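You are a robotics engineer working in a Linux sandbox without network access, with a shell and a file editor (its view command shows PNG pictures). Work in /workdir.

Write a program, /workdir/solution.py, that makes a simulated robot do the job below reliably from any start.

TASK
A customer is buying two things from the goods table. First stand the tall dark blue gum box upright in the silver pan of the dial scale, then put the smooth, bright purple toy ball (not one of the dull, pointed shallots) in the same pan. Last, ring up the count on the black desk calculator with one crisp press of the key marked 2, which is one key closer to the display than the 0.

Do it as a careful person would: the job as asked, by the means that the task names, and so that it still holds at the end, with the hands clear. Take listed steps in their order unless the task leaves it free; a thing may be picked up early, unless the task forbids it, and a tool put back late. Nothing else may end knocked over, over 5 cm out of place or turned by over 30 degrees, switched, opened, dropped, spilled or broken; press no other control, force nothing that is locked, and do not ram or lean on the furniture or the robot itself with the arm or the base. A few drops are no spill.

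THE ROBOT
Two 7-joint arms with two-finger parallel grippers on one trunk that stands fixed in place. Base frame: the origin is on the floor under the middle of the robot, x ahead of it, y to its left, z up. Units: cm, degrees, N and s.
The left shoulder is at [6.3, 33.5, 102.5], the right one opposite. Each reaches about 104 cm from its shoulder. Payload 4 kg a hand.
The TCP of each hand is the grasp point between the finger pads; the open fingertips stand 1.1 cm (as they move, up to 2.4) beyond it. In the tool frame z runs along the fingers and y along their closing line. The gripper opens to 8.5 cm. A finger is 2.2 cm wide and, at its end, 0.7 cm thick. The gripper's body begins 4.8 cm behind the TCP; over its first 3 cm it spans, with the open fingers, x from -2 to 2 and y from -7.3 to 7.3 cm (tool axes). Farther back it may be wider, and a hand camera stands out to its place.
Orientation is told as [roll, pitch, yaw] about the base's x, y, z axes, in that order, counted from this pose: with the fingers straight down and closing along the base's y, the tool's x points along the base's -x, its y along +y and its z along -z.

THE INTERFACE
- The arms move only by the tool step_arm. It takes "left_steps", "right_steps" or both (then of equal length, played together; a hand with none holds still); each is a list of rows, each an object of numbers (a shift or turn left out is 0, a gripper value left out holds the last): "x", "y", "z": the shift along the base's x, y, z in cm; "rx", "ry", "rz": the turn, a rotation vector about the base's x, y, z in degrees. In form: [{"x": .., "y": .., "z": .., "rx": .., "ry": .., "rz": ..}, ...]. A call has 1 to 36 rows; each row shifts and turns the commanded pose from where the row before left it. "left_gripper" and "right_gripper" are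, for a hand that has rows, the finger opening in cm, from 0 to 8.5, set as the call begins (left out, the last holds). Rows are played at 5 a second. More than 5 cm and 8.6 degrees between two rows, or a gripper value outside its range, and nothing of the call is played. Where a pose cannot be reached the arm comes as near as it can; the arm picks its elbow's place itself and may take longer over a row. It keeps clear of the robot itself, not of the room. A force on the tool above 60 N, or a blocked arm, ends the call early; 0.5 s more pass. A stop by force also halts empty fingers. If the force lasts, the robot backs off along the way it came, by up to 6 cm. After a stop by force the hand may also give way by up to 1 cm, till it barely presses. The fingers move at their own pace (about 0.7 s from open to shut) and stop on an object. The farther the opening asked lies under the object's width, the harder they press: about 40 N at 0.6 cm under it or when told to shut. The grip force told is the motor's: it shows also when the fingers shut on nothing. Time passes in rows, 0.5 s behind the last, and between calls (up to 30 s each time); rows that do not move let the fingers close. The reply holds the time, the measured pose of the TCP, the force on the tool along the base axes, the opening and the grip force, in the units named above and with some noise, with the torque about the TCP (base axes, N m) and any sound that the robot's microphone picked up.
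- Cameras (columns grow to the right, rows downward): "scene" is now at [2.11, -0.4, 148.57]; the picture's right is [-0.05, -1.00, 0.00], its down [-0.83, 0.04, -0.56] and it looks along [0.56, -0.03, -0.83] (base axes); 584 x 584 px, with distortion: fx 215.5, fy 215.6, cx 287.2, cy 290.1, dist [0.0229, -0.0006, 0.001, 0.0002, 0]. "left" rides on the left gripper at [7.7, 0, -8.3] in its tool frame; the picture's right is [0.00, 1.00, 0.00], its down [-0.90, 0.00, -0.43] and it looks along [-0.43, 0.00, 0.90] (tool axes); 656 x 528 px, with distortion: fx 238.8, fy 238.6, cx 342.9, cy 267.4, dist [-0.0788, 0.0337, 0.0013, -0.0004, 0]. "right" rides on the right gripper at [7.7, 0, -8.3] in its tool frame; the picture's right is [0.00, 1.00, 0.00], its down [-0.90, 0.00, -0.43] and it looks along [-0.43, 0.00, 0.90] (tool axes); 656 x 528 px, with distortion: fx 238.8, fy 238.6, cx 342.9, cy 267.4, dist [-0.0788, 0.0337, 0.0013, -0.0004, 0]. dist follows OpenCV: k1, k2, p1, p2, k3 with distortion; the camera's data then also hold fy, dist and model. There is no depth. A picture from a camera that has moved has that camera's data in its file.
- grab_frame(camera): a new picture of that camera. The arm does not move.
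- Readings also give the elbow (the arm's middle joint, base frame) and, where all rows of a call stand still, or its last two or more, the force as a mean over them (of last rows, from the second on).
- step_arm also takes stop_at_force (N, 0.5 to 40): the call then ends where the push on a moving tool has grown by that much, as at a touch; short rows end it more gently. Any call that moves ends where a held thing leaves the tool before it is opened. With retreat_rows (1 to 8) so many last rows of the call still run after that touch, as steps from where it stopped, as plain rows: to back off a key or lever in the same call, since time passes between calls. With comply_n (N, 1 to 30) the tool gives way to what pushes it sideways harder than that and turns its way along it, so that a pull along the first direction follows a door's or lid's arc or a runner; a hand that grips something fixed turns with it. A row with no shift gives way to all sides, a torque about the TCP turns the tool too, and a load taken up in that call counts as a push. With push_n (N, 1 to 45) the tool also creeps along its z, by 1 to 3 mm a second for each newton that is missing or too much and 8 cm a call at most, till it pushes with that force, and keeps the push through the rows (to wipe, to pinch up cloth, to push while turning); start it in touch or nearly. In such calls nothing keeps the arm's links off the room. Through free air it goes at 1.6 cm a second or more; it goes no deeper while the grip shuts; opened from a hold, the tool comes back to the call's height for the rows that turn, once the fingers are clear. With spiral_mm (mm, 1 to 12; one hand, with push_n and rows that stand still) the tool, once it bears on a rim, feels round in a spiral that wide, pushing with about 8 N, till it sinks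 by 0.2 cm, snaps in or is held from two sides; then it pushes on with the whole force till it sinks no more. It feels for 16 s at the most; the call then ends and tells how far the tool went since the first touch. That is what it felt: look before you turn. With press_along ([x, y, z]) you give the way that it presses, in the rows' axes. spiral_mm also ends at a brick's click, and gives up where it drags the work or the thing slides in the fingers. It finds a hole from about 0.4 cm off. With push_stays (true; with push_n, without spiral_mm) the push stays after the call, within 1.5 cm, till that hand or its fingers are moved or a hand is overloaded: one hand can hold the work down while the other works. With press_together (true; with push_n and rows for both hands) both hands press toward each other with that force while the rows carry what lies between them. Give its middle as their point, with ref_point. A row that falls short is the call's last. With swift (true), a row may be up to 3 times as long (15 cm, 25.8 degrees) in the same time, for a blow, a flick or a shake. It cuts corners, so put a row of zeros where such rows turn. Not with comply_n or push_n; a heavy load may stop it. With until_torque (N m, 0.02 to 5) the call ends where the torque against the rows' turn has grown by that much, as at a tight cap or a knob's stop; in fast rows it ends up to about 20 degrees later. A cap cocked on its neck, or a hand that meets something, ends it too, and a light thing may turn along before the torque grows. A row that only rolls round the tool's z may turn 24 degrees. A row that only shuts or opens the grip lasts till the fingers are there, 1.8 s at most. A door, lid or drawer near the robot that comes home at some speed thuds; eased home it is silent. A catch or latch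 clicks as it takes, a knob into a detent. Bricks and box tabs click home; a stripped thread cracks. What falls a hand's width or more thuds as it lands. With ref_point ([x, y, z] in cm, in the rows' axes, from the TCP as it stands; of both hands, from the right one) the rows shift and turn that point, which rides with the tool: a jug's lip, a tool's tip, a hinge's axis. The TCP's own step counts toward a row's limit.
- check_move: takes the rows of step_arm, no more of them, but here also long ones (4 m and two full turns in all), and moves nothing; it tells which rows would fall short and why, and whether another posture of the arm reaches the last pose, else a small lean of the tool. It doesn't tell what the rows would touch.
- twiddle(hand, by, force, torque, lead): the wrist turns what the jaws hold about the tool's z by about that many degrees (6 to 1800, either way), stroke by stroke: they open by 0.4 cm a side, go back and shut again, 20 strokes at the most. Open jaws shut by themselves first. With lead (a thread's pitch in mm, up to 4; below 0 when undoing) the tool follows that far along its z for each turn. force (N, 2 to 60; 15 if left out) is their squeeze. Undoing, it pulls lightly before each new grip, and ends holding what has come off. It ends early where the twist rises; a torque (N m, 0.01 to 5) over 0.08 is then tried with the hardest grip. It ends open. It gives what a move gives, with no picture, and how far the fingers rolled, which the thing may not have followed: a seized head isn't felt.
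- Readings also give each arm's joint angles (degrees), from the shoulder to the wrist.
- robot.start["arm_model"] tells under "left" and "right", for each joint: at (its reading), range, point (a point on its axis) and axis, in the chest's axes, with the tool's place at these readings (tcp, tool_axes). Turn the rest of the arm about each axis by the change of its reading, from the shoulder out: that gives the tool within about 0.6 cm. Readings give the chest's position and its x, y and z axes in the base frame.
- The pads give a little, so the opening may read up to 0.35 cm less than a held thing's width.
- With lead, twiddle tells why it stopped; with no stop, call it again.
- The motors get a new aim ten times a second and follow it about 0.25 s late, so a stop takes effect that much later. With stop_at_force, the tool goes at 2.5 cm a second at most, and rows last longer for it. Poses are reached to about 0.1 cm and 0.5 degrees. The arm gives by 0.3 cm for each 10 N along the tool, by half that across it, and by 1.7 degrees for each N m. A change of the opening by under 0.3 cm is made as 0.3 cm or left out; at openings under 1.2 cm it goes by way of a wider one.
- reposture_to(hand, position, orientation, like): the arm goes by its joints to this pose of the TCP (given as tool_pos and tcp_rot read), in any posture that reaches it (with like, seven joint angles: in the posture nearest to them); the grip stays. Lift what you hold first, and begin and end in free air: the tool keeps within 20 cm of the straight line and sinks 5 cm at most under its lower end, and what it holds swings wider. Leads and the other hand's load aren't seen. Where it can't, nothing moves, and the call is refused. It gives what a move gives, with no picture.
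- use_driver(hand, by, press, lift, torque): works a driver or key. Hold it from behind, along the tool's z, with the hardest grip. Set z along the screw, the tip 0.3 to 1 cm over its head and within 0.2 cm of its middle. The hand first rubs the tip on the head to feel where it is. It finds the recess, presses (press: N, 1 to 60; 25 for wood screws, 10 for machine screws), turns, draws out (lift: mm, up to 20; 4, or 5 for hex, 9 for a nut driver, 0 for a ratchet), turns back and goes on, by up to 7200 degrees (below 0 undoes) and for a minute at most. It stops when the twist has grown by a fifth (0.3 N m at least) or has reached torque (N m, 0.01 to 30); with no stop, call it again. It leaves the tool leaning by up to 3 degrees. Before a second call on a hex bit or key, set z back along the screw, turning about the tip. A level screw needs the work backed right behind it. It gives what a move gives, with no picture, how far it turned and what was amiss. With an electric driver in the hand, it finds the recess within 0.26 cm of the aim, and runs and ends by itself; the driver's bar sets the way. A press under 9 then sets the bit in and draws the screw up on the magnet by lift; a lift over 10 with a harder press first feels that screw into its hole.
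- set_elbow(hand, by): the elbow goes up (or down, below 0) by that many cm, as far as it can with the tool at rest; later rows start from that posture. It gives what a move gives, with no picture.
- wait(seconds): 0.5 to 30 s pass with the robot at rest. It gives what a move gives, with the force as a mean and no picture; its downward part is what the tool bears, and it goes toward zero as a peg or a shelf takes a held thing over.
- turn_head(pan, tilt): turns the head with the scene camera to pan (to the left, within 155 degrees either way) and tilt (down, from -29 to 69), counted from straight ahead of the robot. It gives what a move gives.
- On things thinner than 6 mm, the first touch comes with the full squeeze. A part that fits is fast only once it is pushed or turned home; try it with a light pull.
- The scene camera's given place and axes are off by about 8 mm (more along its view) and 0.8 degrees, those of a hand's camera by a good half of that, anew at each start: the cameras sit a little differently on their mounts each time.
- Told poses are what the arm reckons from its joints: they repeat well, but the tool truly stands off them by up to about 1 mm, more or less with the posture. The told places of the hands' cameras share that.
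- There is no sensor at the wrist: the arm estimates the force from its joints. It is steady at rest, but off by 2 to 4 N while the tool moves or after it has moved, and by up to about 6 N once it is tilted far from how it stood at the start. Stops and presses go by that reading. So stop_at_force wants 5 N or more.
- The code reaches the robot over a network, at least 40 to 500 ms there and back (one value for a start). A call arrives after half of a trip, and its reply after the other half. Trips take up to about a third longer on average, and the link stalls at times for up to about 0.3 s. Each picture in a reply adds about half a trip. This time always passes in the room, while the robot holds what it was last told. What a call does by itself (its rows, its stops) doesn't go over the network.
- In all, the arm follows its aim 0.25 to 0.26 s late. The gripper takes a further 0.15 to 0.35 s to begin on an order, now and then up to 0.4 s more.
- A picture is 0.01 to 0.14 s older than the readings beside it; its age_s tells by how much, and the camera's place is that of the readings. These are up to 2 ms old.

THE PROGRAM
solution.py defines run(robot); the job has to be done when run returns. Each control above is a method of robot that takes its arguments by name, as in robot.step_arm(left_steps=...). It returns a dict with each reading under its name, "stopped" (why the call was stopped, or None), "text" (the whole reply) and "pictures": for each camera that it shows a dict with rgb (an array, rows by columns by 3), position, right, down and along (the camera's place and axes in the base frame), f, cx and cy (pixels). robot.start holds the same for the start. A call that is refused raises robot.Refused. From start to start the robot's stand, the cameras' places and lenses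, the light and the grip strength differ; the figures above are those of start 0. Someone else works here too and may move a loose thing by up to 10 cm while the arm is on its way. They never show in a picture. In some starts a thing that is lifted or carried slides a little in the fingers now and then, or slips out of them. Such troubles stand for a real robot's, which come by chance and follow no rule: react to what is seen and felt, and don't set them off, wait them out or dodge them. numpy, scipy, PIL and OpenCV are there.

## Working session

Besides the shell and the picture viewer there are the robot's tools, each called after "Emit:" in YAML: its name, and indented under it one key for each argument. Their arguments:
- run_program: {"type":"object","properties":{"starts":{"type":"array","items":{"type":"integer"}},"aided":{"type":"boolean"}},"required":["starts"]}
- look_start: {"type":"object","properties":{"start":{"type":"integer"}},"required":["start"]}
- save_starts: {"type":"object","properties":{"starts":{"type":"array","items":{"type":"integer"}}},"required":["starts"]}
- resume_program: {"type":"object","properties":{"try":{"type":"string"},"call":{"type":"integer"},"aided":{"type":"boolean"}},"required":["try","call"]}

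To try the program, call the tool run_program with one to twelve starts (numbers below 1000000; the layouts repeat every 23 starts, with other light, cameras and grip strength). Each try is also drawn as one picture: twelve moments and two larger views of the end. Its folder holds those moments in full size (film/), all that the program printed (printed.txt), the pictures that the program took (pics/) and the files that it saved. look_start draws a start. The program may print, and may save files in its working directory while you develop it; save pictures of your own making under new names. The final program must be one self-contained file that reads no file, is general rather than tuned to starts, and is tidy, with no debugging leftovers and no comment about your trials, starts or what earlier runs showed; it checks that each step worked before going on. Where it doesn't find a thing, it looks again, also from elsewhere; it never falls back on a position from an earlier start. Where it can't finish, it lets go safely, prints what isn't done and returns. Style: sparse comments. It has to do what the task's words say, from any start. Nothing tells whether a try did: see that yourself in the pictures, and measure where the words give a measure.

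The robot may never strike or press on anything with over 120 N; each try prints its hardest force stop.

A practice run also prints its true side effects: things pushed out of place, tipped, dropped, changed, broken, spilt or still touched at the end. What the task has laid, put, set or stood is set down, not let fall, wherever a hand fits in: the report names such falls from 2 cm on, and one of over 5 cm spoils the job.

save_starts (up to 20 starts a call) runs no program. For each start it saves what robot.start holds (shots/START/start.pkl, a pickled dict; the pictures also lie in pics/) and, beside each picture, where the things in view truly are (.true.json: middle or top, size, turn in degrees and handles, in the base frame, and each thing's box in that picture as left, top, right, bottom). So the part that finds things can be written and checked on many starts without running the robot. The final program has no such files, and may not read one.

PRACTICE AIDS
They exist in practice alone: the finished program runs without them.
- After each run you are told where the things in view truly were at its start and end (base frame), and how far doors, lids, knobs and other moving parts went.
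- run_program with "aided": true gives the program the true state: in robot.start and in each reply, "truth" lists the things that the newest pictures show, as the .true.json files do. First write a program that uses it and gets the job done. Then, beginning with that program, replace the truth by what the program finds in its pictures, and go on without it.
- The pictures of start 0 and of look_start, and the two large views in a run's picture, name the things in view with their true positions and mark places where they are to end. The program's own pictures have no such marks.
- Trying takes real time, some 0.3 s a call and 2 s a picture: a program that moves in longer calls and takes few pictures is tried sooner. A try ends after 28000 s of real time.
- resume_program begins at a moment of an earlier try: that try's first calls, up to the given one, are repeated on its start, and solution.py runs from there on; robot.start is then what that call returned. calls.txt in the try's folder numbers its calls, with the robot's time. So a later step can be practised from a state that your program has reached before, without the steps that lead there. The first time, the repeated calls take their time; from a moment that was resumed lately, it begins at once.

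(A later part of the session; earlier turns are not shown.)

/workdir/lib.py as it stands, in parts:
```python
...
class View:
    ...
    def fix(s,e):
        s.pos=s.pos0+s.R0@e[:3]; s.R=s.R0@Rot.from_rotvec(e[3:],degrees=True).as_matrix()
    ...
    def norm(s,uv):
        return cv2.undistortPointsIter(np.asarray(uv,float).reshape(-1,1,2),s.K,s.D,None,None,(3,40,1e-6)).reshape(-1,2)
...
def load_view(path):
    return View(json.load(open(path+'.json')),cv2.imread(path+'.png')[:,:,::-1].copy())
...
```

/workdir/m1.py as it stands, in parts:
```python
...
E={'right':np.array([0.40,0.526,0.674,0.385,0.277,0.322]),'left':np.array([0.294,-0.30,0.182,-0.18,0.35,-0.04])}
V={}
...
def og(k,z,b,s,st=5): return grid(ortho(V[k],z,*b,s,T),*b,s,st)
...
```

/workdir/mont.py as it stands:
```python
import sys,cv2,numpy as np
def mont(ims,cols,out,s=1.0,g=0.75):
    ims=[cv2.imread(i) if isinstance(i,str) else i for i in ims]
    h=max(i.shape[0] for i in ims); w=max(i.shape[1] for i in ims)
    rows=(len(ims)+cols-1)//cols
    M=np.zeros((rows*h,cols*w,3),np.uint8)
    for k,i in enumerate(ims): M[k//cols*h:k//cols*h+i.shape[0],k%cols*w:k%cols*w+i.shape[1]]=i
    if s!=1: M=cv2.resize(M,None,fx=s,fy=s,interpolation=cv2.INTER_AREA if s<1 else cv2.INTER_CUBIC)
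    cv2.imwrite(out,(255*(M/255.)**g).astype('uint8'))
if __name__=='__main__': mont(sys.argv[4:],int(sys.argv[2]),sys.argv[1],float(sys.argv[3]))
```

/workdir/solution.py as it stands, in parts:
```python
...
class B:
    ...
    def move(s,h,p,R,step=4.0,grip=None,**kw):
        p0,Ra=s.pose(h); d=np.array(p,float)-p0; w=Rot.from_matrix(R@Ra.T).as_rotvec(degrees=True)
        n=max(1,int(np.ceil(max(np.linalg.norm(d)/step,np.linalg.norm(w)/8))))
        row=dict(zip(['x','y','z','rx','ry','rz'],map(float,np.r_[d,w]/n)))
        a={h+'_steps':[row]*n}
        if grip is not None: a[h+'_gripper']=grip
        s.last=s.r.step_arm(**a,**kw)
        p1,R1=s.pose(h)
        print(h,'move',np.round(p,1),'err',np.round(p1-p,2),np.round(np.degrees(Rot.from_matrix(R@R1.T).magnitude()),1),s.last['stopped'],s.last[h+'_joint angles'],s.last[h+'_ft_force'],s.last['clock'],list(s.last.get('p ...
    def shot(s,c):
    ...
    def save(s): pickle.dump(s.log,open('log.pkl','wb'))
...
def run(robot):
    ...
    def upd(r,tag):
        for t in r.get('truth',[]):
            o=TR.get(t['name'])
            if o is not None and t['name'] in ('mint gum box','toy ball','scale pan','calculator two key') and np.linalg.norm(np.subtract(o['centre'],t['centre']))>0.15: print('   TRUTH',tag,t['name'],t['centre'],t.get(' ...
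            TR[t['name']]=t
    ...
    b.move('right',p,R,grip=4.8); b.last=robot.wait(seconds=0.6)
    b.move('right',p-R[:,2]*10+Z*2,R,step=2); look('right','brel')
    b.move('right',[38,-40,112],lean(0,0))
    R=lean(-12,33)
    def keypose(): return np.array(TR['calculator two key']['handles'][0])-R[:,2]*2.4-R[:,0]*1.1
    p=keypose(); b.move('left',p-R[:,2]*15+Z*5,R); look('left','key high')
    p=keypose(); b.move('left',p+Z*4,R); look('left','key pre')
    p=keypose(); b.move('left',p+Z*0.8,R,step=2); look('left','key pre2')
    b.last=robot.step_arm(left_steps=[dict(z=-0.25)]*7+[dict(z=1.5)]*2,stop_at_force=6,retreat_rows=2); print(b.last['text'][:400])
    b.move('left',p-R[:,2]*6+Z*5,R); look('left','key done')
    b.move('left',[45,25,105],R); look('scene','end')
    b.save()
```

Emit:
run_program:
  starts: [1]
  aided: true

```text
start 1: the program ran to its end; ended at 75 s after 65 calls; force stops 0; side effects: none; picture: runs/007_start1/film.png
truly, at the start (base frame, cm): mint gum box middle [79.9, -3.7, 69.7], turned -131.0 degrees; scale pan middle [71.1, -21.8, 89.7], turned -133.0 degrees; toy ball middle [55.4, -17.7, 63.2], turned -135.0 degrees; calculator two key middle [82.3, 17.1, 63.4], slid to -0.0 (shut 0.0, open 0.2); price card middle [71.1, -21.8, 87.4], its own corners [[70.8, -16.5, 87.3], [66.5, -24.4, 87.3], [71.4, -27.1, 87.3], [75.7, -19.2, 87.3]], 100% lying open
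truly, at the end (base frame, cm): mint gum box middle [72.2, -20.8, 95.6], turned -131.0 degrees; scale pan middle [71.1, -21.8, 89.6], turned -133.0 degrees; toy ball middle [68.4, -24.7, 89.0], turned -160.0 degrees; calculator two key middle [82.4, 17.1, 63.4], slid to -0.0 (shut 0.0, open 0.2)
truly, parts that move: calculator two key slides from 0 (shut) to 2 (open) mm: -0 at the start, -0 to -0 on the way, -0 at the end; scale needle turns from -60 (shut) to 420 (open) degrees: -0.1 at the start, -0.1 to 17.1 on the way, 11 at the end; scale platform slides from -2 (shut) to 16 (open) mm: -0 at the start, -0 to 0.4 on the way, 0.4 at the end; calculator plus key slides from 0 (shut) to 2 (open) mm: -0 at the start, -0 to -0 on the way, -0 at the end; calculator equals key slides from 0 (shut) to 2 (open) mm: -0 at the start, -0 to -0 on the way, -0 at the end; calculator minus key slides from 0 (shut) to 2 (open) mm: -0 at the start, -0 to -0 on the way, -0 at the end; ribbed bucket handle turns from 0 (shut) to 120 (open) degrees: -0 at the start, -0 to -0 on the way, -0 at the end; salt heap slides from -77 (shut) to 6 (open) mm: -0.1 at the start, -0.1 to -0.1 on the way, -0.1 at the end
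134.4] [1.2, 1.1, -2.6] 44.3 []
   TRUTH blift toy ball [51.7, -21.4, 74.0] -135.0 1
right move [ 51.4 -21.7 103.3] err [0.   0.03 0.01] 0.1 None [-49.6, 47.7, -99.9, 101.8, 51.7, 64.6, 168.2] [0.1, 0.8, -1.5] 46.9 []
   TRUTH blift2 toy ball [51.8, -21.3, 102.0] -135.0 1
right move [ 63.6 -26.5 102.1] err [ 0.13 -0.01 -0.09] 0.3 None [-41.3, 46.5, -82.8, 90.6, 59.3, 59.0, 151.8] [-0.2, 0.8, -0.7] 48.5 []
   TRUTH bover toy ball [64.2, -26.4, 100.8] -160.0 4
right move [ 68.  -24.9  91.2] err [-0.09  0.04 -0.01] 0.3 None [-32.8, 55.2, -71.2, 91.8, 70.8, 49.9, 144.1] [-0.8, 0.4, 0.0] 50.5 []
   TRUTH blow toy ball [68.4, -24.8, 90.0] -160.0 4
right move [ 68.  -24.9  89.4] err [0.04 0.03 0.72] 0.3 stopped in row 15 (right hand): the force on the tool changed by as much as was asked; the commanded pose now lies on the row's line, as far along as the tool got [-32.4, 55.8, -70.0, 92.2, 71.9, 48.7, 143.2] [0.4, 0.3, 1.1] 54.2 []
   TRUTH bdown toy ball [68.6, -24.7, 89.0] -160.0 4
right move [ 68.1 -24.8  90.2] err [-0.04 -0.05 -0.09] 0.4 None [-32.8, 56.0, -70.1, 92.5, 71.9, 48.1, 143.2] [0.4, 0.5, -0.9] 55.7 []
right move [ 63.7 -26.5 101. ] err [-0.04  0.03  0.03] 0.5 None [-41.4, 46.8, -81.9, 91.8, 59.5, 57.4, 151.4] [1.3, 0.5, -1.9] 58.8 []
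   TRUTH brel toy ball [68.4, -24.7, 89.0] -160.0 7
right move [ 38 -40 112] err [ 0.02 -0.03 -0.04] 0.5 None [-75.6, 31.2, -103.3, 89.9, 31.0, 96.7, 154.5] [-0.4, 1.2, -0.2] 61.2 []
left move [73.9 18.9 83.9] err [-0.01 -0.04 -0.04] 0.4 None [-15.2, 57.1, -49.7, 87.6, 81.6, 35.5, 121.0] [0.3, -0.4, 1.3] 63.8 []
left move [81.9 17.2 70.3] err [ 0.06  0.08 -0.  ] 0.3 None [-7.5, 76.0, -44.2, 67.2, 85.8, 31.9, 125.4] [-1.4, -1.2, 0.5] 65.6 []
left move [81.9 17.2 67.1] err [-0.07 -0.05  0.04] 0.3 None [-6.3, 78.4, -41.6, 66.4, 88.6, 29.3, 122.0] [-0.6, 0.7, 1.1] 66.8 []
clock: 70.1
left_tool_pos: [81.92, 17.15, 67.39]
left_tcp_rot: [0.0, -32.9, -11.8]
left_ft_force: [-1.3, -1.0, 1.2]
left_wrist_torque: [0.15, -0.13, -0.06]
left_grip_width: 0.0
left_grip_force: 31.0
left_joint angles: [-6.3, 78.1, -41.3, 66.3, 87.7, 29.2, 122.7]
left_elbow: [46.81, 38.19, 111.5]
right_tool_pos: [38.05, -40.02, 111.95]
right_tcp_rot: [-0.4, -0.1, 0.2]
right_ft_force: [-0.1, 0.2, -0
left move [78.7 17.9 76.3] err [-0.01  0.03  0.08] 0.4 None [-10.2, 66.9, -44.4, 77.4, 85.0, 31.9, 121.7] [-0.4, -0.3, 1.3] 71.4 []
left move [ 45  25 105] err [-0.01 -0.04 -0.07] 0.3 None [-80.8, 22.8, -113.6, 121.2, 46.4, 43.4, 135.6] [0.0, -0.5, 1.9] 74.8 []
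```

```bash
cd /workdir; ls; ls runs; cut -c1-260 runs/007_start1/printed.txt | head -70; cat solution.py | head -5; ls runs/007_start1/pics/*.png | xargs -n1 basename | tr '\n' ' '
```

```text
crop.py
explore_base.py
g1.py
he.py
lib.py
lst.py
m1.py
m2.py
m3.py
m4.py
mont.py
pics
runs
shots
solution.py
start0
v
002_start1
004_start1
005_start1
006_start1
007_start1
right move [ 33 -42 112] err [ 0.02 -0.09 -0.06] 0.2 None [-93.3, 28.8, -111.7, 95.4, 26.5, 95.2, 161.7] [0.8, 1.6, -0.5] 2.0 []
left move [ 72.7   2.5 100.9] err [ 0.03  0.09 -0.03] 0.2 None [-6.5, 46.8, -51.5, 73.1, 39.0, 36.6, 175.3] [-0.9, 1.2, 0.8] 4.9 []
left move [73.7  1.7 88.3] err [-0.06 -0.07  0.06] 0.3 None [-3.8, 55.9, -45.4, 79.6, 55.4, 22.6, 161.6] [-1.5, 0.7, 0.9] 6.6 []
left move [76.6 -0.8 80.7] err [ 0.01 -0.05  0.01] 0.1 None [1.5, 65.2, -40.8, 72.0, 58.6, 19.2, 160.8] [-1.6, -1.0, 2.3] 8.0 []
left move [79.5 -3.4 76.2] err [ 0.05 -0.05 -0.06] 0.1 None [4.9, 73.6, -42.0, 61.3, 58.6, 21.2, 164.8] [0.1, 0.7, 2.4] 9.7 []
left move [79.5 -3.4 76.2] err [0.06 0.02 0.38] 0.1 None [4.7, 73.3, -42.4, 61.4, 58.4, 21.7, 165.0] [-1.9, 1.7, 4.7] 11.2 []
grip 4.87 21.2
   TRUTH gripped mint gum box [80.0, -3.6, 69.8] -131.0 0
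left move [78.4 -2.4 84.2] err [-0.1   0.1  -0.44] 0.2 None [2.0, 66.1, -46.0, 65.5, 56.0, 26.5, 165.8] [-0.8, -0.2, -1.6] 14.0 []
   TRUTH lift1 mint gum box [78.8, -2.7, 76.8] -131.0 1
left move [ 7.570e+01 -1.000e-01  1.092e+02] err [ 0.11 -0.02  0.1 ] 0.2 None [-2.0, 52.8, -67.2, 51.6, 50.6, 57.9, 175.6] [-1.0, -0.1, -0.8] 16.6 []
   TRUTH lift2 mint gum box [76.4, -0.6, 102.4] -131.0 1
left move [ 68.7 -17.7 108.6] err [ 0.04 -0.11  0.06] 0.5 None [20.6, 53.0, -57.3, 45.7, 55.3, 57.9, 160.0] [-1.2, 0.5, -1.0] 18.9 []
   TRUTH over mint gum box [69.3, -18.3, 101.7] -131.0 1
left move [ 71.7 -20.3 103.6] err [-0.01 -0.02 -0.03] 0.3 None [24.6, 60.6, -57.3, 37.2, 58.4, 57.7, 162.8] [-0.5, -0.8, -2.1] 20.5 []
   TRUTH low mint gum box [72.1, -20.8, 96.6] -131.0 1
grip 4.73 15.3
left move [ 71.7 -20.3 101.3] err [-0.04 -0.    1.27] 0.3 stopped in row 14 (left hand): the force on the tool changed by as much as was asked; the commanded pose now lies on the row's line, as far along as the tool got [24.1, 60.8, -56.7, 39.1, 58.6, 56.2, 16
   TRUTH down mint gum box [72.2, -20.8, 95.6] -131.0 1
left move [ 71.7 -20.3 102.6] err [-0.01  0.   -0.1 ] 0.4 None [23.9, 60.5, -56.4, 40.3, 59.0, 55.2, 161.0] [-2.1, -0.6, 0.2] 25.8 []
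left move [ 66.8 -16.1 110.2] err [0.03 0.04 0.03] 0.4 None [17.5, 49.7, -59.3, 50.7, 54.7, 58.2, 158.6] [-0.5, -0.8, 0.3] 28.8 []
left move [ 45  22 110] err [-0.21 -0.09  0.05] 0.4 None [-58.8, 31.4, -106.6, 99.9, 37.2, 70.9, 158.3] [-0.1, -1.1, 0.9] 31.8 []
right move [ 46.6 -26.5  89.8] err [-0.05  0.07 -0.01] 0.3 None [-57.2, 54.6, -90.2, 123.8, 68.7, 47.6, 158.9] [0.3, 0.0, -1.1] 34.0 []
right move [ 51.4 -21.7  75.3] err [ 0.03  0.02 -0.03] 0.3 None [-37.9, 68.0, -66.6, 121.6, 102.0, 39.5, 134.5] [-0.3, 0.0, 0.4] 35.6 []
right move [ 53.8 -19.3  68. ] err [-0.03 -0.02  0.04] 0.1 None [-32.2, 78.4, -61.5, 116.1, 114.3, 41.1, 128.8] [1.4, -1.0, -0.8] 37.0 []
right move [ 55.  -18.1  64.4] err [ 0.03 -0.09 -0.08] 0.2 None [-29.6, 83.0, -59.0, 112.0, 118.6, 40.6, 127.6] [-0.3, -0.9, 0.8] 39.6 []
right move [ 55.  -18.1  64.4] err [0.06 0.01 0.06] 0.3 None [-29.5, 82.8, -59.2, 111.6, 117.1, 40.4, 128.7] [0.8, -0.3, -0.8] 41.1 []
grip 3.36 18.5
right move [ 51.4 -21.7  75.3] err [-0.06 -0.01 -0.  ] 0.1 None [-37.7, 67.4, -65.9, 121.7, 102.1, 38.7, 134.4] [1.2, 1.1, -2.6] 44.3 []
   TRUTH blift toy ball [51.7, -21.4, 74.0] -135.0 1
right move [ 51.4 -21.7 103.3] err [0.   0.03 0.01] 0.1 None [-49.6, 47.7, -99.9, 101.8, 51.7, 64.6, 168.2] [0.1, 0.8, -1.5] 46.9 []
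   TRUTH blift2 toy ball [51.8, -21.3, 102.0] -135.0 1
right move [ 63.6 -26.5 102.1] err [ 0.13 -0.01 -0.09] 0.3 None [-41.3, 46.5, -82.8, 90.6, 59.3, 59.0, 151.8] [-0.2, 0.8, -0.7] 48.5 []
   TRUTH bover toy ball [64.2, -26.4, 100.8] -160.0 4
right move [ 68.  -24.9  91.2] err [-0.09  0.04 -0.01] 0.3 None [-32.8, 55.2, -71.2, 91.8, 70.8, 49.9, 144.1] [-0.8, 0.4, 0.0] 50.5 []
   TRUTH blow toy ball [68.4, -24.8, 90.0] -160.0 4
right move [ 68.  -24.9  89.4] err [0.04 0.03 0.72] 0.3 stopped in row 15 (right hand): the force on the tool changed by as much as was asked; the commanded pose now lies on the row's line, as far along as the tool got [-32.4, 55.8, -70.0, 92.2, 71.9, 48.7, 14
   TRUTH bdown toy ball [68.6, -24.7, 89.0] -160.0 4
right move [ 68.1 -24.8  90.2] err [-0.04 -0.05 -0.09] 0.4 None [-32.8, 56.0, -70.1, 92.5, 71.9, 48.1, 143.2] [0.4, 0.5, -0.9] 55.7 []
right move [ 63.7 -26.5 101. ] err [-0.04  0.03  0.03] 0.5 None [-41.4, 46.8, -81.9, 91.8, 59.5, 57.4, 151.4] [1.3, 0.5, -1.9] 58.8 []
   TRUTH brel toy ball [68.4, -24.7, 89.0] -160.0 7
right move [ 38 -40 112] err [ 0.02 -0.03 -0.04] 0.5 None [-75.6, 31.2, -103.3, 89.9, 31.0, 96.7, 154.5] [-0.4, 1.2, -0.2] 61.2 []
left move [73.9 18.9 83.9] err [-0.01 -0.04 -0.04] 0.4 None [-15.2, 57.1, -49.7, 87.6, 81.6, 35.5, 121.0] [0.3, -0.4, 1.3] 63.8 []
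left move [81.9 17.2 70.3] err [ 0.06  0.08 -0.  ] 0.3 None [-7.5, 76.0, -44.2, 67.2, 85.8, 31.9, 125.4] [-1.4, -1.2, 0.5] 65.6 []
left move [81.9 17.2 67.1] err [-0.07 -0.05  0.04] 0.3 None [-6.3, 78.4, -41.6, 66.4, 88.6, 29.3, 122.0] [-0.6, 0.7, 1.1] 66.8 []
clock: 70.1
left_tool_pos: [81.92, 17.15, 67.39]
left_tcp_rot: [0.0, -32.9, -11.8]
left_ft_force: [-1.3, -1.0, 1.2]
left_wrist_torque: [0.15, -0.13, -0.06]
left_grip_width: 0.0
left_grip_force: 31.0
left_joint angles: [-6.3, 78.1, -41.3, 66.3, 87.7, 29.2, 122.7]
left_elbow: [46.81, 38.19, 111.5]
right_tool_pos: [38.05, -40.02, 111.95]
right_tcp_rot: [-0.4, -0.1, 0.2]
right_ft_force: [-0.1, 0.2, -0
left move [78.7 17.9 76.3] err [-0.01  0.03  0.08] 0.4 None [-10.2, 66.9, -44.4, 77.4, 85.0, 31.9, 121.7] [-0.4, -0.3, 1.3] 71.4 []
left move [ 45  25 105] err [-0.01 -0.04 -0.07] 0.3 None [-80.8, 22.8, -113.6, 121.2, 46.4, 43.4, 135.6] [0.0, -0.5, 1.9] 74.8 []
import numpy as np, cv2, pickle
from scipy.spatial.transform import Rotation as Rot
R0=np.diag([-1.,1.,-1.])
def rot_of(rpy): return Rot.from_euler('xyz',rpy,degrees=True).as_matrix()@R0
def lean(az,tilt,roll=0):
000_left.png 000_right.png 000_scene.png 003_left.png 006_left.png 008_left.png 010_left.png 014_left.png 016_left.png 018_left.png 021_left.png 023_left.png 024_scene.png 026_left.png 031_left.png 035_right.png 037_right.png 039_right.png 042_right.png 045_right.png 047_right.png 050_right.png 052_right.png 054_right.png 057_right.png 061_right.png 065_left.png 067_left.png 070_left.png 073_left.png 076_scene.png 
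```

View /workdir/runs/007_start1/film.png

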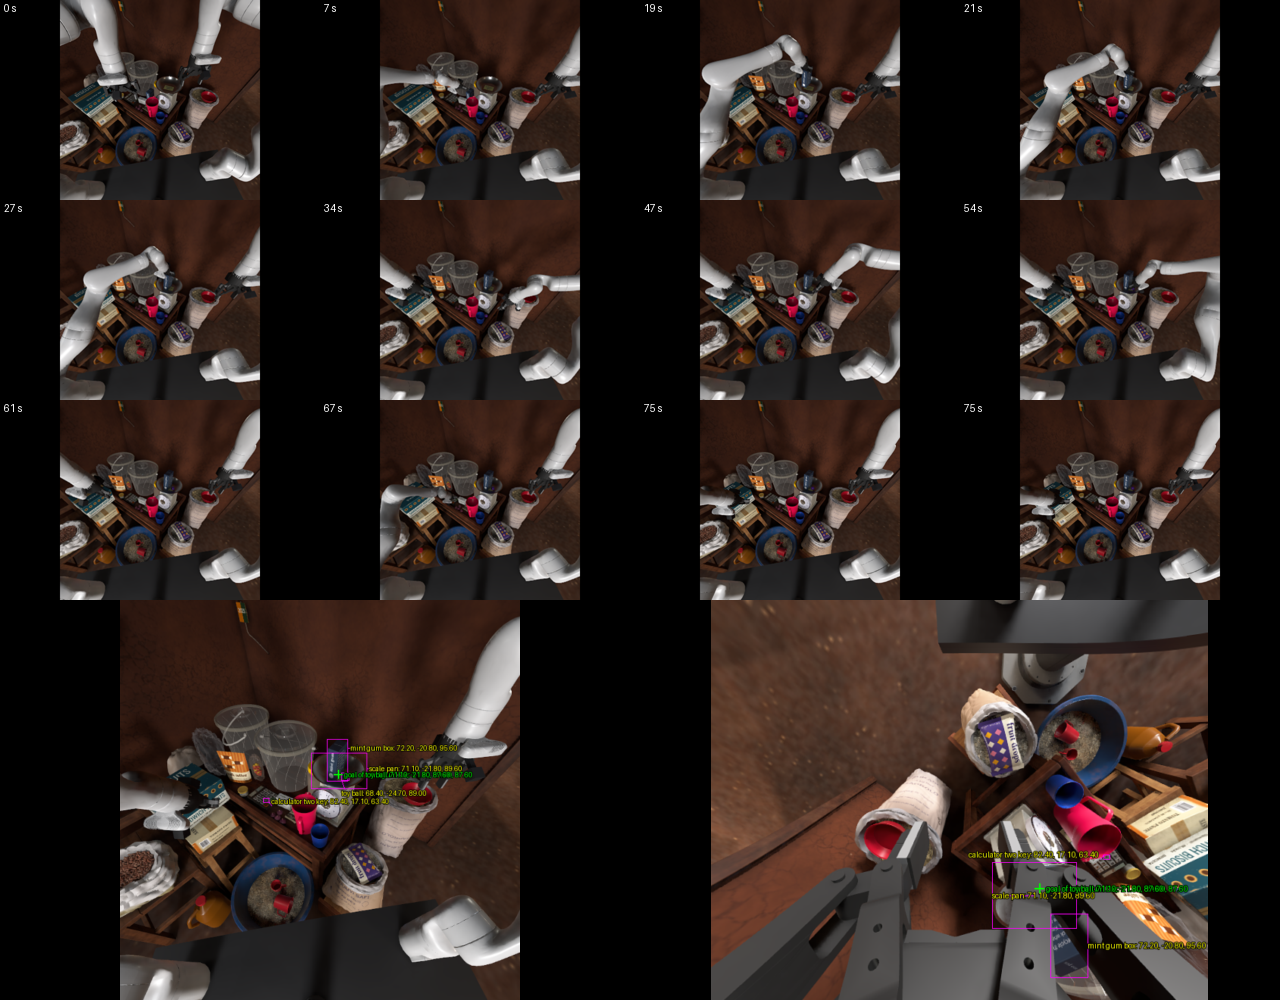

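```bash
cd /workdir; P=runs/007_start1/pics; python3 mont.py v/a.png 3 0.72 $P/006_left.png $P/010_left.png $P/023_left.png $P/031_left.png $P/037_right.png $P/042_right.png $P/054_right.png $P/061_right.png $P/065_left.png $P/067_left.png $P/070_left.png $P/073_left.png; tail -8 runs/007_start1/calls.txt
```

```text
58 65.7 s grab_frame
59 66.8 s step_arm
60 66.9 s grab_frame
61 70.1 s step_arm
62 71.4 s step_arm
63 71.6 s grab_frame
64 74.8 s step_arm
65 74.9 s grab_frame
```

View /workdir/v/a.png

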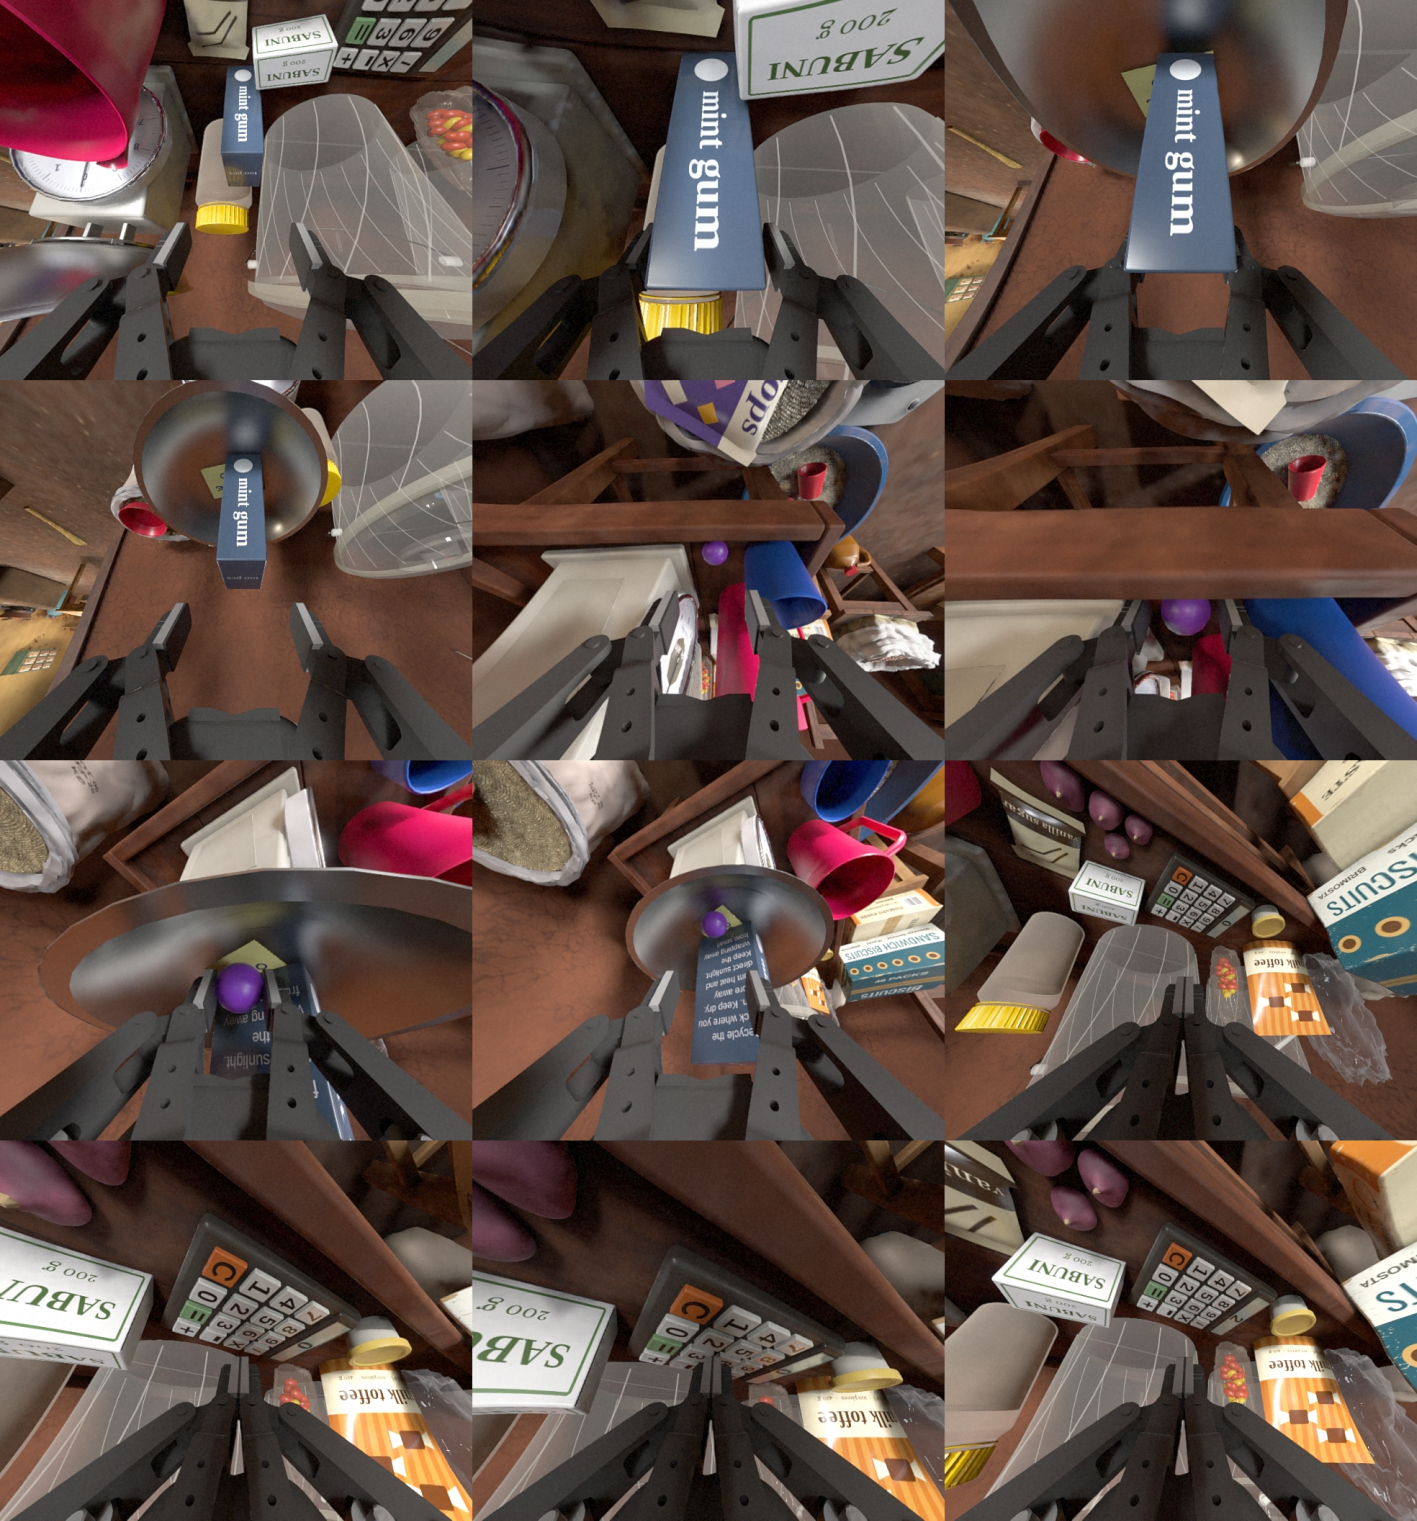

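```bash
cd /workdir; cat > d1.py <<'E'
from m1 import *
ims=[]
for n in ('065','067','073'):
    v=load_view(f'runs/007_start1/pics/{n}_left'); v.fix(E['left']); V[n]=v
    ims.append(og(n,63.6,(-26,-10,28,50),20,100))
mont(ims,3,'v/a.png')
E
python3 d1.py
python3 - <<'E'
s=open('/workdir/solution.py').read()
s=s.replace("        print(h,'move'","        if s.last['stopped'] or np.linalg.norm(p1-p)>0.6: print(h,str(s.last['stopped'])[:60],np.round(p1-p,1),s.last['clock'])\n        0 and print(h,'move'")
s=s.replace("print(b.last['text'][:400])","print(b.last['stopped'])")
s=s.replace("print('   TRUTH',tag,t['name'],t['centre'],t.get('yaw'),t.get('tilt'))","print('T',tag,t['name'][-4:],t['centre'],t.get('yaw'),t.get('tilt'))")
s=s.replace("    b.save()\n","    b.save()\n    print('.'*2500)\n")
open('/workdir/solution.py','w').write(s)
E
cp solution.py base_aided.py
```

```text
(no output)
```

View /workdir/v/a.png

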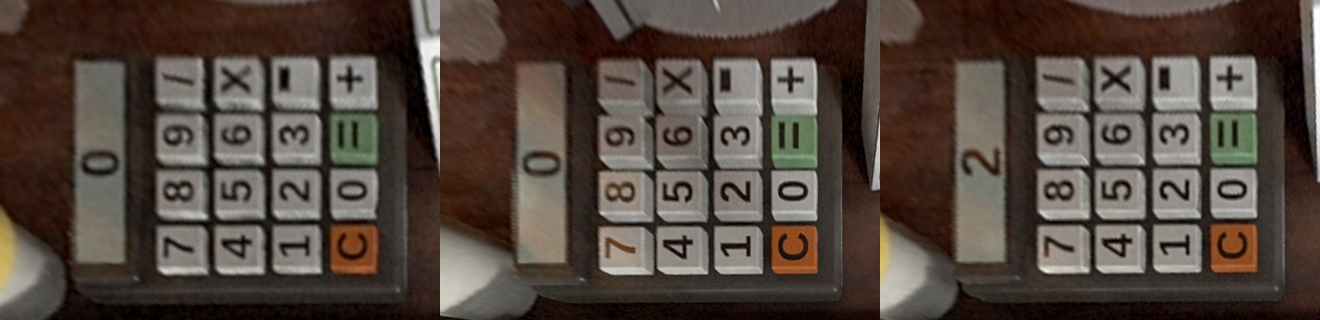

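Emit:
run_program:
  starts: [0,2,3,4,5,6,7,8,9,10,11,12]
  aided: true

```text
start 0: the program ran to its end; ended at 79 s after 65 calls; force stops 0; side effects: none; picture: runs/008_start0/film.png
truly, at the start (base frame, cm): mint gum box middle [82.4, -4.3, 69.7], turned -130.0 degrees; scale pan middle [73.8, -22.4, 89.7], turned -132.0 degrees; toy ball middle [58.0, -18.5, 63.2], turned -134.0 degrees; calculator two key middle [84.6, 16.6, 63.4], slid to -0.0 (shut 0.0, open 0.2)
truly, at the end (base frame, cm): mint gum box middle [74.6, -21.1, 95.6], turned -137.0 degrees; scale pan middle [73.8, -22.4, 89.6], turned -132.0 degrees; toy ball middle [70.9, -25.1, 89.0], turned -160.0 degrees; calculator two key middle [84.6, 16.6, 63.4], slid to -0.0 (shut 0.0, open 0.2)
truly, parts that move: calculator two key slides from 0 (shut) to 2 (open) mm: -0 at the start, -0 to -0 on the way, -0 at the end; scale needle turns from -60 (shut) to 420 (open) degrees: -0.1 at the start, -0.1 to 17.5 on the way, 11 at the end; scale platform slides from -2 (shut) to 16 (open) mm: -0 at the start, -0 to 0.4 on the way, 0.4 at the end; calculator plus key slides from 0 (shut) to 2 (open) mm: -0 at the start, -0 to -0 on the way, -0 at the end; calculator equals key slides from 0 (shut) to 2 (open) mm: -0 at the start, -0 to -0 on the way, -0 at the end; calculator minus key slides from 0 (shut) to 2 (open) mm: -0 at the start, -0 to -0 on the way, -0 at the end; ribbed bucket handle turns from 0 (shut) to 120 (open) degrees: -0 at the start, -0 to -0 on the way, -0 at the end; salt heap slides from -77 (shut) to 6 (open) mm: -0.1 at the start, -0.1 to -0.1 on the way, -0.1 at the end
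................................................................................................................................................................................................................................................................................................................................................................................................................................................................................................................................................................................................................................................................................................................................................................................................................................................................................................................................................................................................................................................................................................................................................................................................................................................................................................................................................................................................................................................................................................................................................................................................................................................................................................................................................................................................................................................................................................................................................................................................................................................................................................................................................................................................................................................................................................................................................................................................................................................................................................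...................................................................................................

start 2: the program ran to its end; ended at 88 s after 65 calls; force stops 0; side effects: none; picture: runs/008_start2/film.png
truly, at the start (base frame, cm): mint gum box middle [82.3, -2.1, 69.7], turned -133.0 degrees; scale pan middle [72.9, -19.8, 89.7], turned -135.0 degrees; toy ball middle [57.4, -15.2, 63.2], turned -137.0 degrees; calculator two key middle [85.5, 18.6, 63.4], slid to -0.0 (shut 0.0, open 0.2); price card middle [72.9, -19.8, 87.4], its own corners [[72.8, -14.5, 87.3], [68.2, -22.2, 87.3], [73.1, -25.1, 87.3], [77.7, -17.4, 87.3]], 100% lying open
truly, at the end (base frame, cm): mint gum box middle [74.2, -18.6, 95.6], turned -133.0 degrees; scale pan middle [72.9, -19.8, 89.6], turned -135.0 degrees; toy ball middle [69.9, -22.5, 89.0], turned -160.0 degrees; calculator two key middle [85.6, 18.6, 63.4], slid to -0.0 (shut 0.0, open 0.2)
truly, parts that move: calculator two key slides from 0 (shut) to 2 (open) mm: -0 at the start, -0 to -0 on the way, -0 at the end; scale needle turns from -60 (shut) to 420 (open) degrees: -0.1 at the start, -0.1 to 16.2 on the way, 11.1 at the end; scale platform slides from -2 (shut) to 16 (open) mm: -0 at the start, -0 to 0.3 on the way, 0.3 at the end; calculator plus key slides from 0 (shut) to 2 (open) mm: -0 at the start, -0 to -0 on the way, -0 at the end; calculator equals key slides from 0 (shut) to 2 (open) mm: -0 at the start, -0 to -0 on the way, -0 at the end; calculator minus key slides from 0 (shut) to 2 (open) mm: -0 at the start, -0 to -0 on the way, -0 at the end; ribbed bucket handle turns from 0 (shut) to 120 (open) degrees: -0 at the start, -0 to -0 on the way, -0 at the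 end; salt heap slides from -77 (shut) to 6 (open) mm: -0.1 at the start, -0.1 to -0.1 on the way, -0.1 at the end
.............................................................................................................................................................................................................................................................................................................................................................................................................................................................................................................................................................................................................................................................................................................................................................................................................................................................................................................................................................................................................................................................................................................................................................................................................................................................................................................................................................................................................................................................................................................................................................................................................................................................................................................................................................................................................................................................................................................................................................................................................................................................................................................................................................................................................................................................................................................................................................................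......................................................................................................................................................................................................................

start 3: the program ran to its end; ended at 76 s after 65 calls; force stops 0; side effects: none; picture: runs/008_start3/film.png
truly, at the start (base frame, cm): mint gum box middle [82.3, 5.5, 69.7], turned -125.0 degrees; scale pan middle [75.5, -13.4, 89.7], turned -127.0 degrees; toy ball middle [59.5, -11.1, 63.2], turned -129.0 degrees; calculator two key middle [82.5, 26.4, 63.4], slid to -0.0 (shut 0.0, open 0.2)
truly, at the end (base frame, cm): mint gum box middle [76.4, -12.2, 95.6], turned -125.0 degrees; scale pan middle [75.5, -13.4, 89.6], turned -127.0 degrees; toy ball middle [73.2, -16.6, 89.0], turned -153.0 degrees; calculator two key middle [82.5, 26.4, 63.4], slid to -0.0 (shut 0.0, open 0.2); jug middle [62.2, 3.2, 71.4], turned -17.0 degrees
truly, parts that move: calculator two key slides from 0 (shut) to 2 (open) mm: -0 at the start, -0 to -0 on the way, -0 at the end; scale needle turns from -60 (shut) to 420 (open) degrees: -0.1 at the start, -0.1 to 18.5 on the way, 11 at the end; scale platform slides from -2 (shut) to 16 (open) mm: -0 at the start, -0 to 0.4 on the way, 0.4 at the end; calculator plus key slides from 0 (shut) to 2 (open) mm: -0 at the start, -0 to -0 on the way, -0 at the end; calculator equals key slides from 0 (shut) to 2 (open) mm: -0 at the start, -0 to -0 on the way, -0 at the end; calculator minus key slides from 0 (shut) to 2 (open) mm: -0 at the start, -0 to -0 on the way, -0 at the end; ribbed bucket handle turns from 0 (shut) to 120 (open) degrees: -0 at the start, -0 to -0 on the way, -0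 at the end; salt heap slides from -77 (shut) to 6 (open) mm: -0.1 at the start, -0.1 to -0.1 on the way, -0.1 at the end
......................................................................................................................................................................................................................................................................................................................................................................................................................................................................................................................................................................................................................................................................................................................................................................................................................................................................................................................................................................................................................................................................................................................................................................................................................................................................................................................................................................................................................................................................................................................................................................................................................................................................................................................................................................................................................................................................................................................................................................................................................................................................................................................................................................................................................................................................................................................................................................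.............................................................................................................................................................................................................................

start 4: the program ran to its end; ended at 73 s after 65 calls; force stops 0; side effects: none; picture: runs/008_start4/film.png
truly, at the start (base frame, cm): mint gum box middle [79.8, 2.5, 69.7], turned -127.0 degrees; scale pan middle [72.2, -16.1, 89.7], turned -129.0 degrees; toy ball middle [56.3, -13.1, 63.2], turned -131.0 degrees; calculator two key middle [80.9, 23.4, 63.4], slid to -0.0 (shut 0.0, open 0.2)
truly, at the end (base frame, cm): mint gum box middle [73.4, -15.1, 95.6], turned -130.0 degrees; scale pan middle [72.2, -16.1, 89.6], turned -129.0 degrees; toy ball middle [69.1, -19.4, 89.0], turned -156.0 degrees; calculator two key middle [80.9, 23.4, 63.4], slid to -0.0 (shut 0.0, open 0.2); jug middle [59.7, 1.1, 71.4], turned -19.0 degrees
truly, parts that move: calculator two key slides from 0 (shut) to 2 (open) mm: -0 at the start, -0 to -0 on the way, -0 at the end; scale needle turns from -60 (shut) to 420 (open) degrees: -0.1 at the start, -0.1 to 12 on the way, 11 at the end; scale platform slides from -2 (shut) to 16 (open) mm: -0 at the start, -0 to 0.4 on the way, 0.4 at the end; calculator plus key slides from 0 (shut) to 2 (open) mm: -0 at the start, -0 to -0 on the way, -0 at the end; calculator equals key slides from 0 (shut) to 2 (open) mm: -0 at the start, -0 to -0 on the way, -0 at the end; calculator minus key slides from 0 (shut) to 2 (open) mm: -0 at the start, -0 to -0 on the way, -0 at the end; ribbed bucket handle turns from 0 (shut) to 120 (open) degrees: -0 at the start, -0 to -0 on the way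, -0 at the end; salt heap slides from -77 (shut) to 6 (open) mm: -0.1 at the start, -0.1 to -0.1 on the way, -0.1 at the end
..................................................................................................................................................................................................................................................................................................................................................................................................................................................................................................................................................................................................................................................................................................................................................................................................................................................................................................................................................................................................................................................................................................................................................................................................................................................................................................................................................................................................................................................................................................................................................................................................................................................................................................................................................................................................................................................................................................................................................................................................................................................................................................................................................................................................................................................................................................................................................................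.................................................................................................................................................................................................................................

start 5: the program ran to its end; ended at 73 s after 65 calls; force stops 0; side effects: none; picture: runs/008_start5/film.png
truly, at the start (base frame, cm): mint gum box middle [80.5, 0.8, 69.7], turned -129.0 degrees; scale pan middle [72.4, -17.6, 89.7], turned -131.0 degrees; toy ball middle [56.6, -14.2, 63.2], turned -133.0 degrees; calculator two key middle [82.2, 21.6, 63.4], slid to -0.0 (shut 0.0, open 0.2)
truly, at the end (base frame, cm): mint gum box middle [73.4, -16.4, 95.6], turned -129.0 degrees; scale pan middle [72.4, -17.6, 89.6], turned -131.0 degrees; toy ball middle [70.0, -20.7, 89.0], turned -158.0 degrees; calculator two key middle [82.2, 21.6, 63.4], slid to -0.0 (shut 0.0, open 0.2)
truly, parts that move: calculator two key slides from 0 (shut) to 2 (open) mm: -0 at the start, -0 to -0 on the way, -0 at the end; scale needle turns from -60 (shut) to 420 (open) degrees: -0.1 at the start, -0.1 to 16.4 on the way, 11 at the end; scale platform slides from -2 (shut) to 16 (open) mm: -0 at the start, -0 to 0.4 on the way, 0.4 at the end; calculator plus key slides from 0 (shut) to 2 (open) mm: -0 at the start, -0 to -0 on the way, -0 at the end; calculator equals key slides from 0 (shut) to 2 (open) mm: -0 at the start, -0 to -0 on the way, -0 at the end; calculator minus key slides from 0 (shut) to 2 (open) mm: -0 at the start, -0 to -0 on the way, -0 at the end; calculator zero key slides from 0 (shut) to 2 (open) mm: -0 at the start, -0 to -0 on the way, -0 at the end; ribbed bucket handle turns from 0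 (shut) to 120 (open) degrees: -0 at the start, -0 to -0 on the way, -0 at the end
.............................................................................................................................................................................................................................................................................................................................................................................................................................................................................................................................................................................................................................................................................................................................................................................................................................................................................................................................................................................................................................................................................................................................................................................................................................................................................................................................................................................................................................................................................................................................................................................................................................................................................................................................................................................................................................................................................................................................................................................................................................................................................................................................................................................................................................................................................................................................................................................................................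......................................................................................................................................................................................

start 6: the program ran to its end; ended at 96 s after 65 calls; force stops 0; side effects: none; picture: runs/008_start6/film.png
truly, at the start (base frame, cm): mint gum box middle [83.7, 3.9, 69.7], turned -125.0 degrees; scale pan middle [76.6, -14.9, 89.7], turned -127.0 degrees; toy ball middle [60.6, -12.3, 63.2], turned -129.0 degrees; calculator two key middle [84.2, 24.8, 63.4], slid to -0.0 (shut 0.0, open 0.2)
truly, at the end (base frame, cm): mint gum box middle [77.6, -13.7, 95.6], turned -125.0 degrees; scale pan middle [76.6, -14.9, 89.6], turned -127.0 degrees; toy ball middle [74.1, -18.0, 89.0], turned -154.0 degrees; calculator two key middle [84.3, 24.8, 63.4], slid to -0.0 (shut 0.0, open 0.2)
truly, parts that move: calculator two key slides from 0 (shut) to 2 (open) mm: -0 at the start, -0 to -0 on the way, -0 at the end; scale needle turns from -60 (shut) to 420 (open) degrees: -0.1 at the start, -0.1 to 17.8 on the way, 11 at the end; scale platform slides from -2 (shut) to 16 (open) mm: -0 at the start, -0 to 0.4 on the way, 0.4 at the end; calculator plus key slides from 0 (shut) to 2 (open) mm: -0 at the start, -0 to -0 on the way, -0 at the end; calculator equals key slides from 0 (shut) to 2 (open) mm: -0 at the start, -0 to -0 on the way, -0 at the end; calculator minus key slides from 0 (shut) to 2 (open) mm: -0 at the start, -0 to -0 on the way, -0 at the end; ribbed bucket handle turns from 0 (shut) to 120 (open) degrees: -0 at the start, -0 to -0 on the way, -0 at the end; salt heap slides from -77 (shut) to 6 (open) mm: -0.1 at the start, -0.1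 to -0.1 on the way, -0.1 at the end
...........................................................................................................................................................................................................................................................................................................................................................................................................................................................................................................................................................................................................................................................................................................................................................................................................................................................................................................................................................................................................................................................................................................................................................................................................................................................................................................................................................................................................................................................................................................................................................................................................................................................................................................................................................................................................................................................................................................................................................................................................................................................................................................................................................................................................................................................................................................................................................................................................................................................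........................................................................................................................................

start 7: the program ran to its end; ended at 78 s after 65 calls; force stops 0; side effects: none; picture: runs/008_start7/film.png
truly, at the start (base frame, cm): mint gum box middle [77.8, -8.0, 69.7], turned -135.0 degrees; scale pan middle [67.6, -25.3, 89.7], turned -137.0 degrees; toy ball middle [52.3, -20.0, 63.2], turned -139.0 degrees; calculator two key middle [82.0, 12.6, 63.4], slid to -0.0 (shut 0.0, open 0.2); price card middle [67.6, -25.3, 87.4], its own corners [[67.8, -20.0, 87.3], [62.8, -27.5, 87.3], [67.5, -30.6, 87.3], [72.5, -23.0, 87.3]], 100% lying open
truly, at the end (base frame, cm): mint gum box middle [68.7, -24.3, 95.6], turned -142.0 degrees; scale pan middle [67.6, -25.3, 89.6], turned -137.0 degrees; toy ball middle [64.2, -27.9, 89.0], turned -166.0 degrees; calculator two key middle [82.0, 12.6, 63.4], slid to -0.0 (shut 0.0, open 0.2); price card middle [67.4, -24.9, 87.3], its own corners [[68.2, -19.7, 87.3], [62.4, -26.6, 87.3], [66.6, -30.2, 87.3], [72.4, -23.3, 87.3]], 100% lying open
truly, parts that move: calculator two key slides from 0 (shut) to 2 (open) mm: -0 at the start, -0 to -0 on the way, -0 at the end; scale needle turns from -60 (shut) to 420 (open) degrees: -0.1 at the start, -0.1 to 17.3 on the way, 11.1 at the end; scale platform slides from -2 (shut) to 16 (open) mm: -0 at the start, -0 to 0.4 on the way, 0.4 at the end; calculator plus key slides from 0 (shut) to 2 (open) mm: -0 at the start, -0 to -0 on the way, -0 at the end; calculator equals key slides from 0 (shut) to 2 (open) mm: -0 at the start, -0 to -0 on the way, -0 at the end; calculator minus key slides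 from 0 (shut) to 2 (open) mm: -0 at the start, -0 to -0 on the way, -0 at the end; calculator zero key slides from 0 (shut) to 2 (open) mm: -0 at the start, -0 to -0 on the way, -0 at the end; ribbed bucket handle turns from 0 (shut) to 120 (open) degrees: -0 at the start, -0 to -0 on the way, -0 at the end
..........................................................................................................................................................................................................................................................................................................................................................................................................................................................................................................................................................................................................................................................................................................................................................................................................................................................................................................................................................................................................................................................................................................................................................................................................................................................................................................................................................................................................................................................................................................................................................................................................................................................................................................................................................................................................................................................................................................................................................................................................................................................................................................................................................................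.........................................................................................................................................................................................................................................................................................................................................................................................................................

start 8: the program ran to its end; ended at 86 s after 65 calls; force stops 0; side effects: mint gum box was let fall 2 cm into its place; picture: runs/008_start8/film.png
truly, at the start (base frame, cm): mint gum box middle [82.9, -6.3, 69.7], turned -136.0 degrees; scale pan middle [72.5, -23.5, 89.7], turned -138.0 degrees; toy ball middle [57.2, -18.0, 63.2], turned -140.0 degrees; calculator two key middle [87.3, 14.2, 63.4], slid to -0.0 (shut 0.0, open 0.2)
truly, at the end (base frame, cm): mint gum box middle [82.8, -5.8, 69.7], turned -138.0 degrees; scale pan middle [72.5, -23.5, 89.7], turned -138.0 degrees; toy ball middle [69.8, -26.2, 89.0], turned -166.0 degrees; calculator two key middle [87.3, 14.2, 63.4], slid to -0.0 (shut 0.0, open 0.2)
truly, parts that move: calculator two key slides from 0 (shut) to 2 (open) mm: -0 at the start, -0 to -0 on the way, -0 at the end; scale needle turns from -60 (shut) to 420 (open) degrees: -0.1 at the start, -0.1 to 7.8 on the way, 0.1 at the end; scale platform slides from -2 (shut) to 16 (open) mm: -0 at the start, -0 to -0 on the way, -0 at the end; calculator plus key slides from 0 (shut) to 2 (open) mm: -0 at the start, -0 to -0 on the way, -0 at the end; calculator equals key slides from 0 (shut) to 2 (open) mm: -0 at the start, -0 to -0 on the way, -0 at the end; calculator minus key slides from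 0 (shut) to 2 (open) mm: -0 at the start, -0 to -0 on the way, -0 at the end; salt heap slides from -77 (shut) to 6 (open) mm: -0.1 at the start, -0.1 to -0.1 on the way, -0.1 at the end; calculator clear key slides from 0 (shut) to 2 (open) mm: -0 at the start, -0 to -0 on the way, -0 at the end
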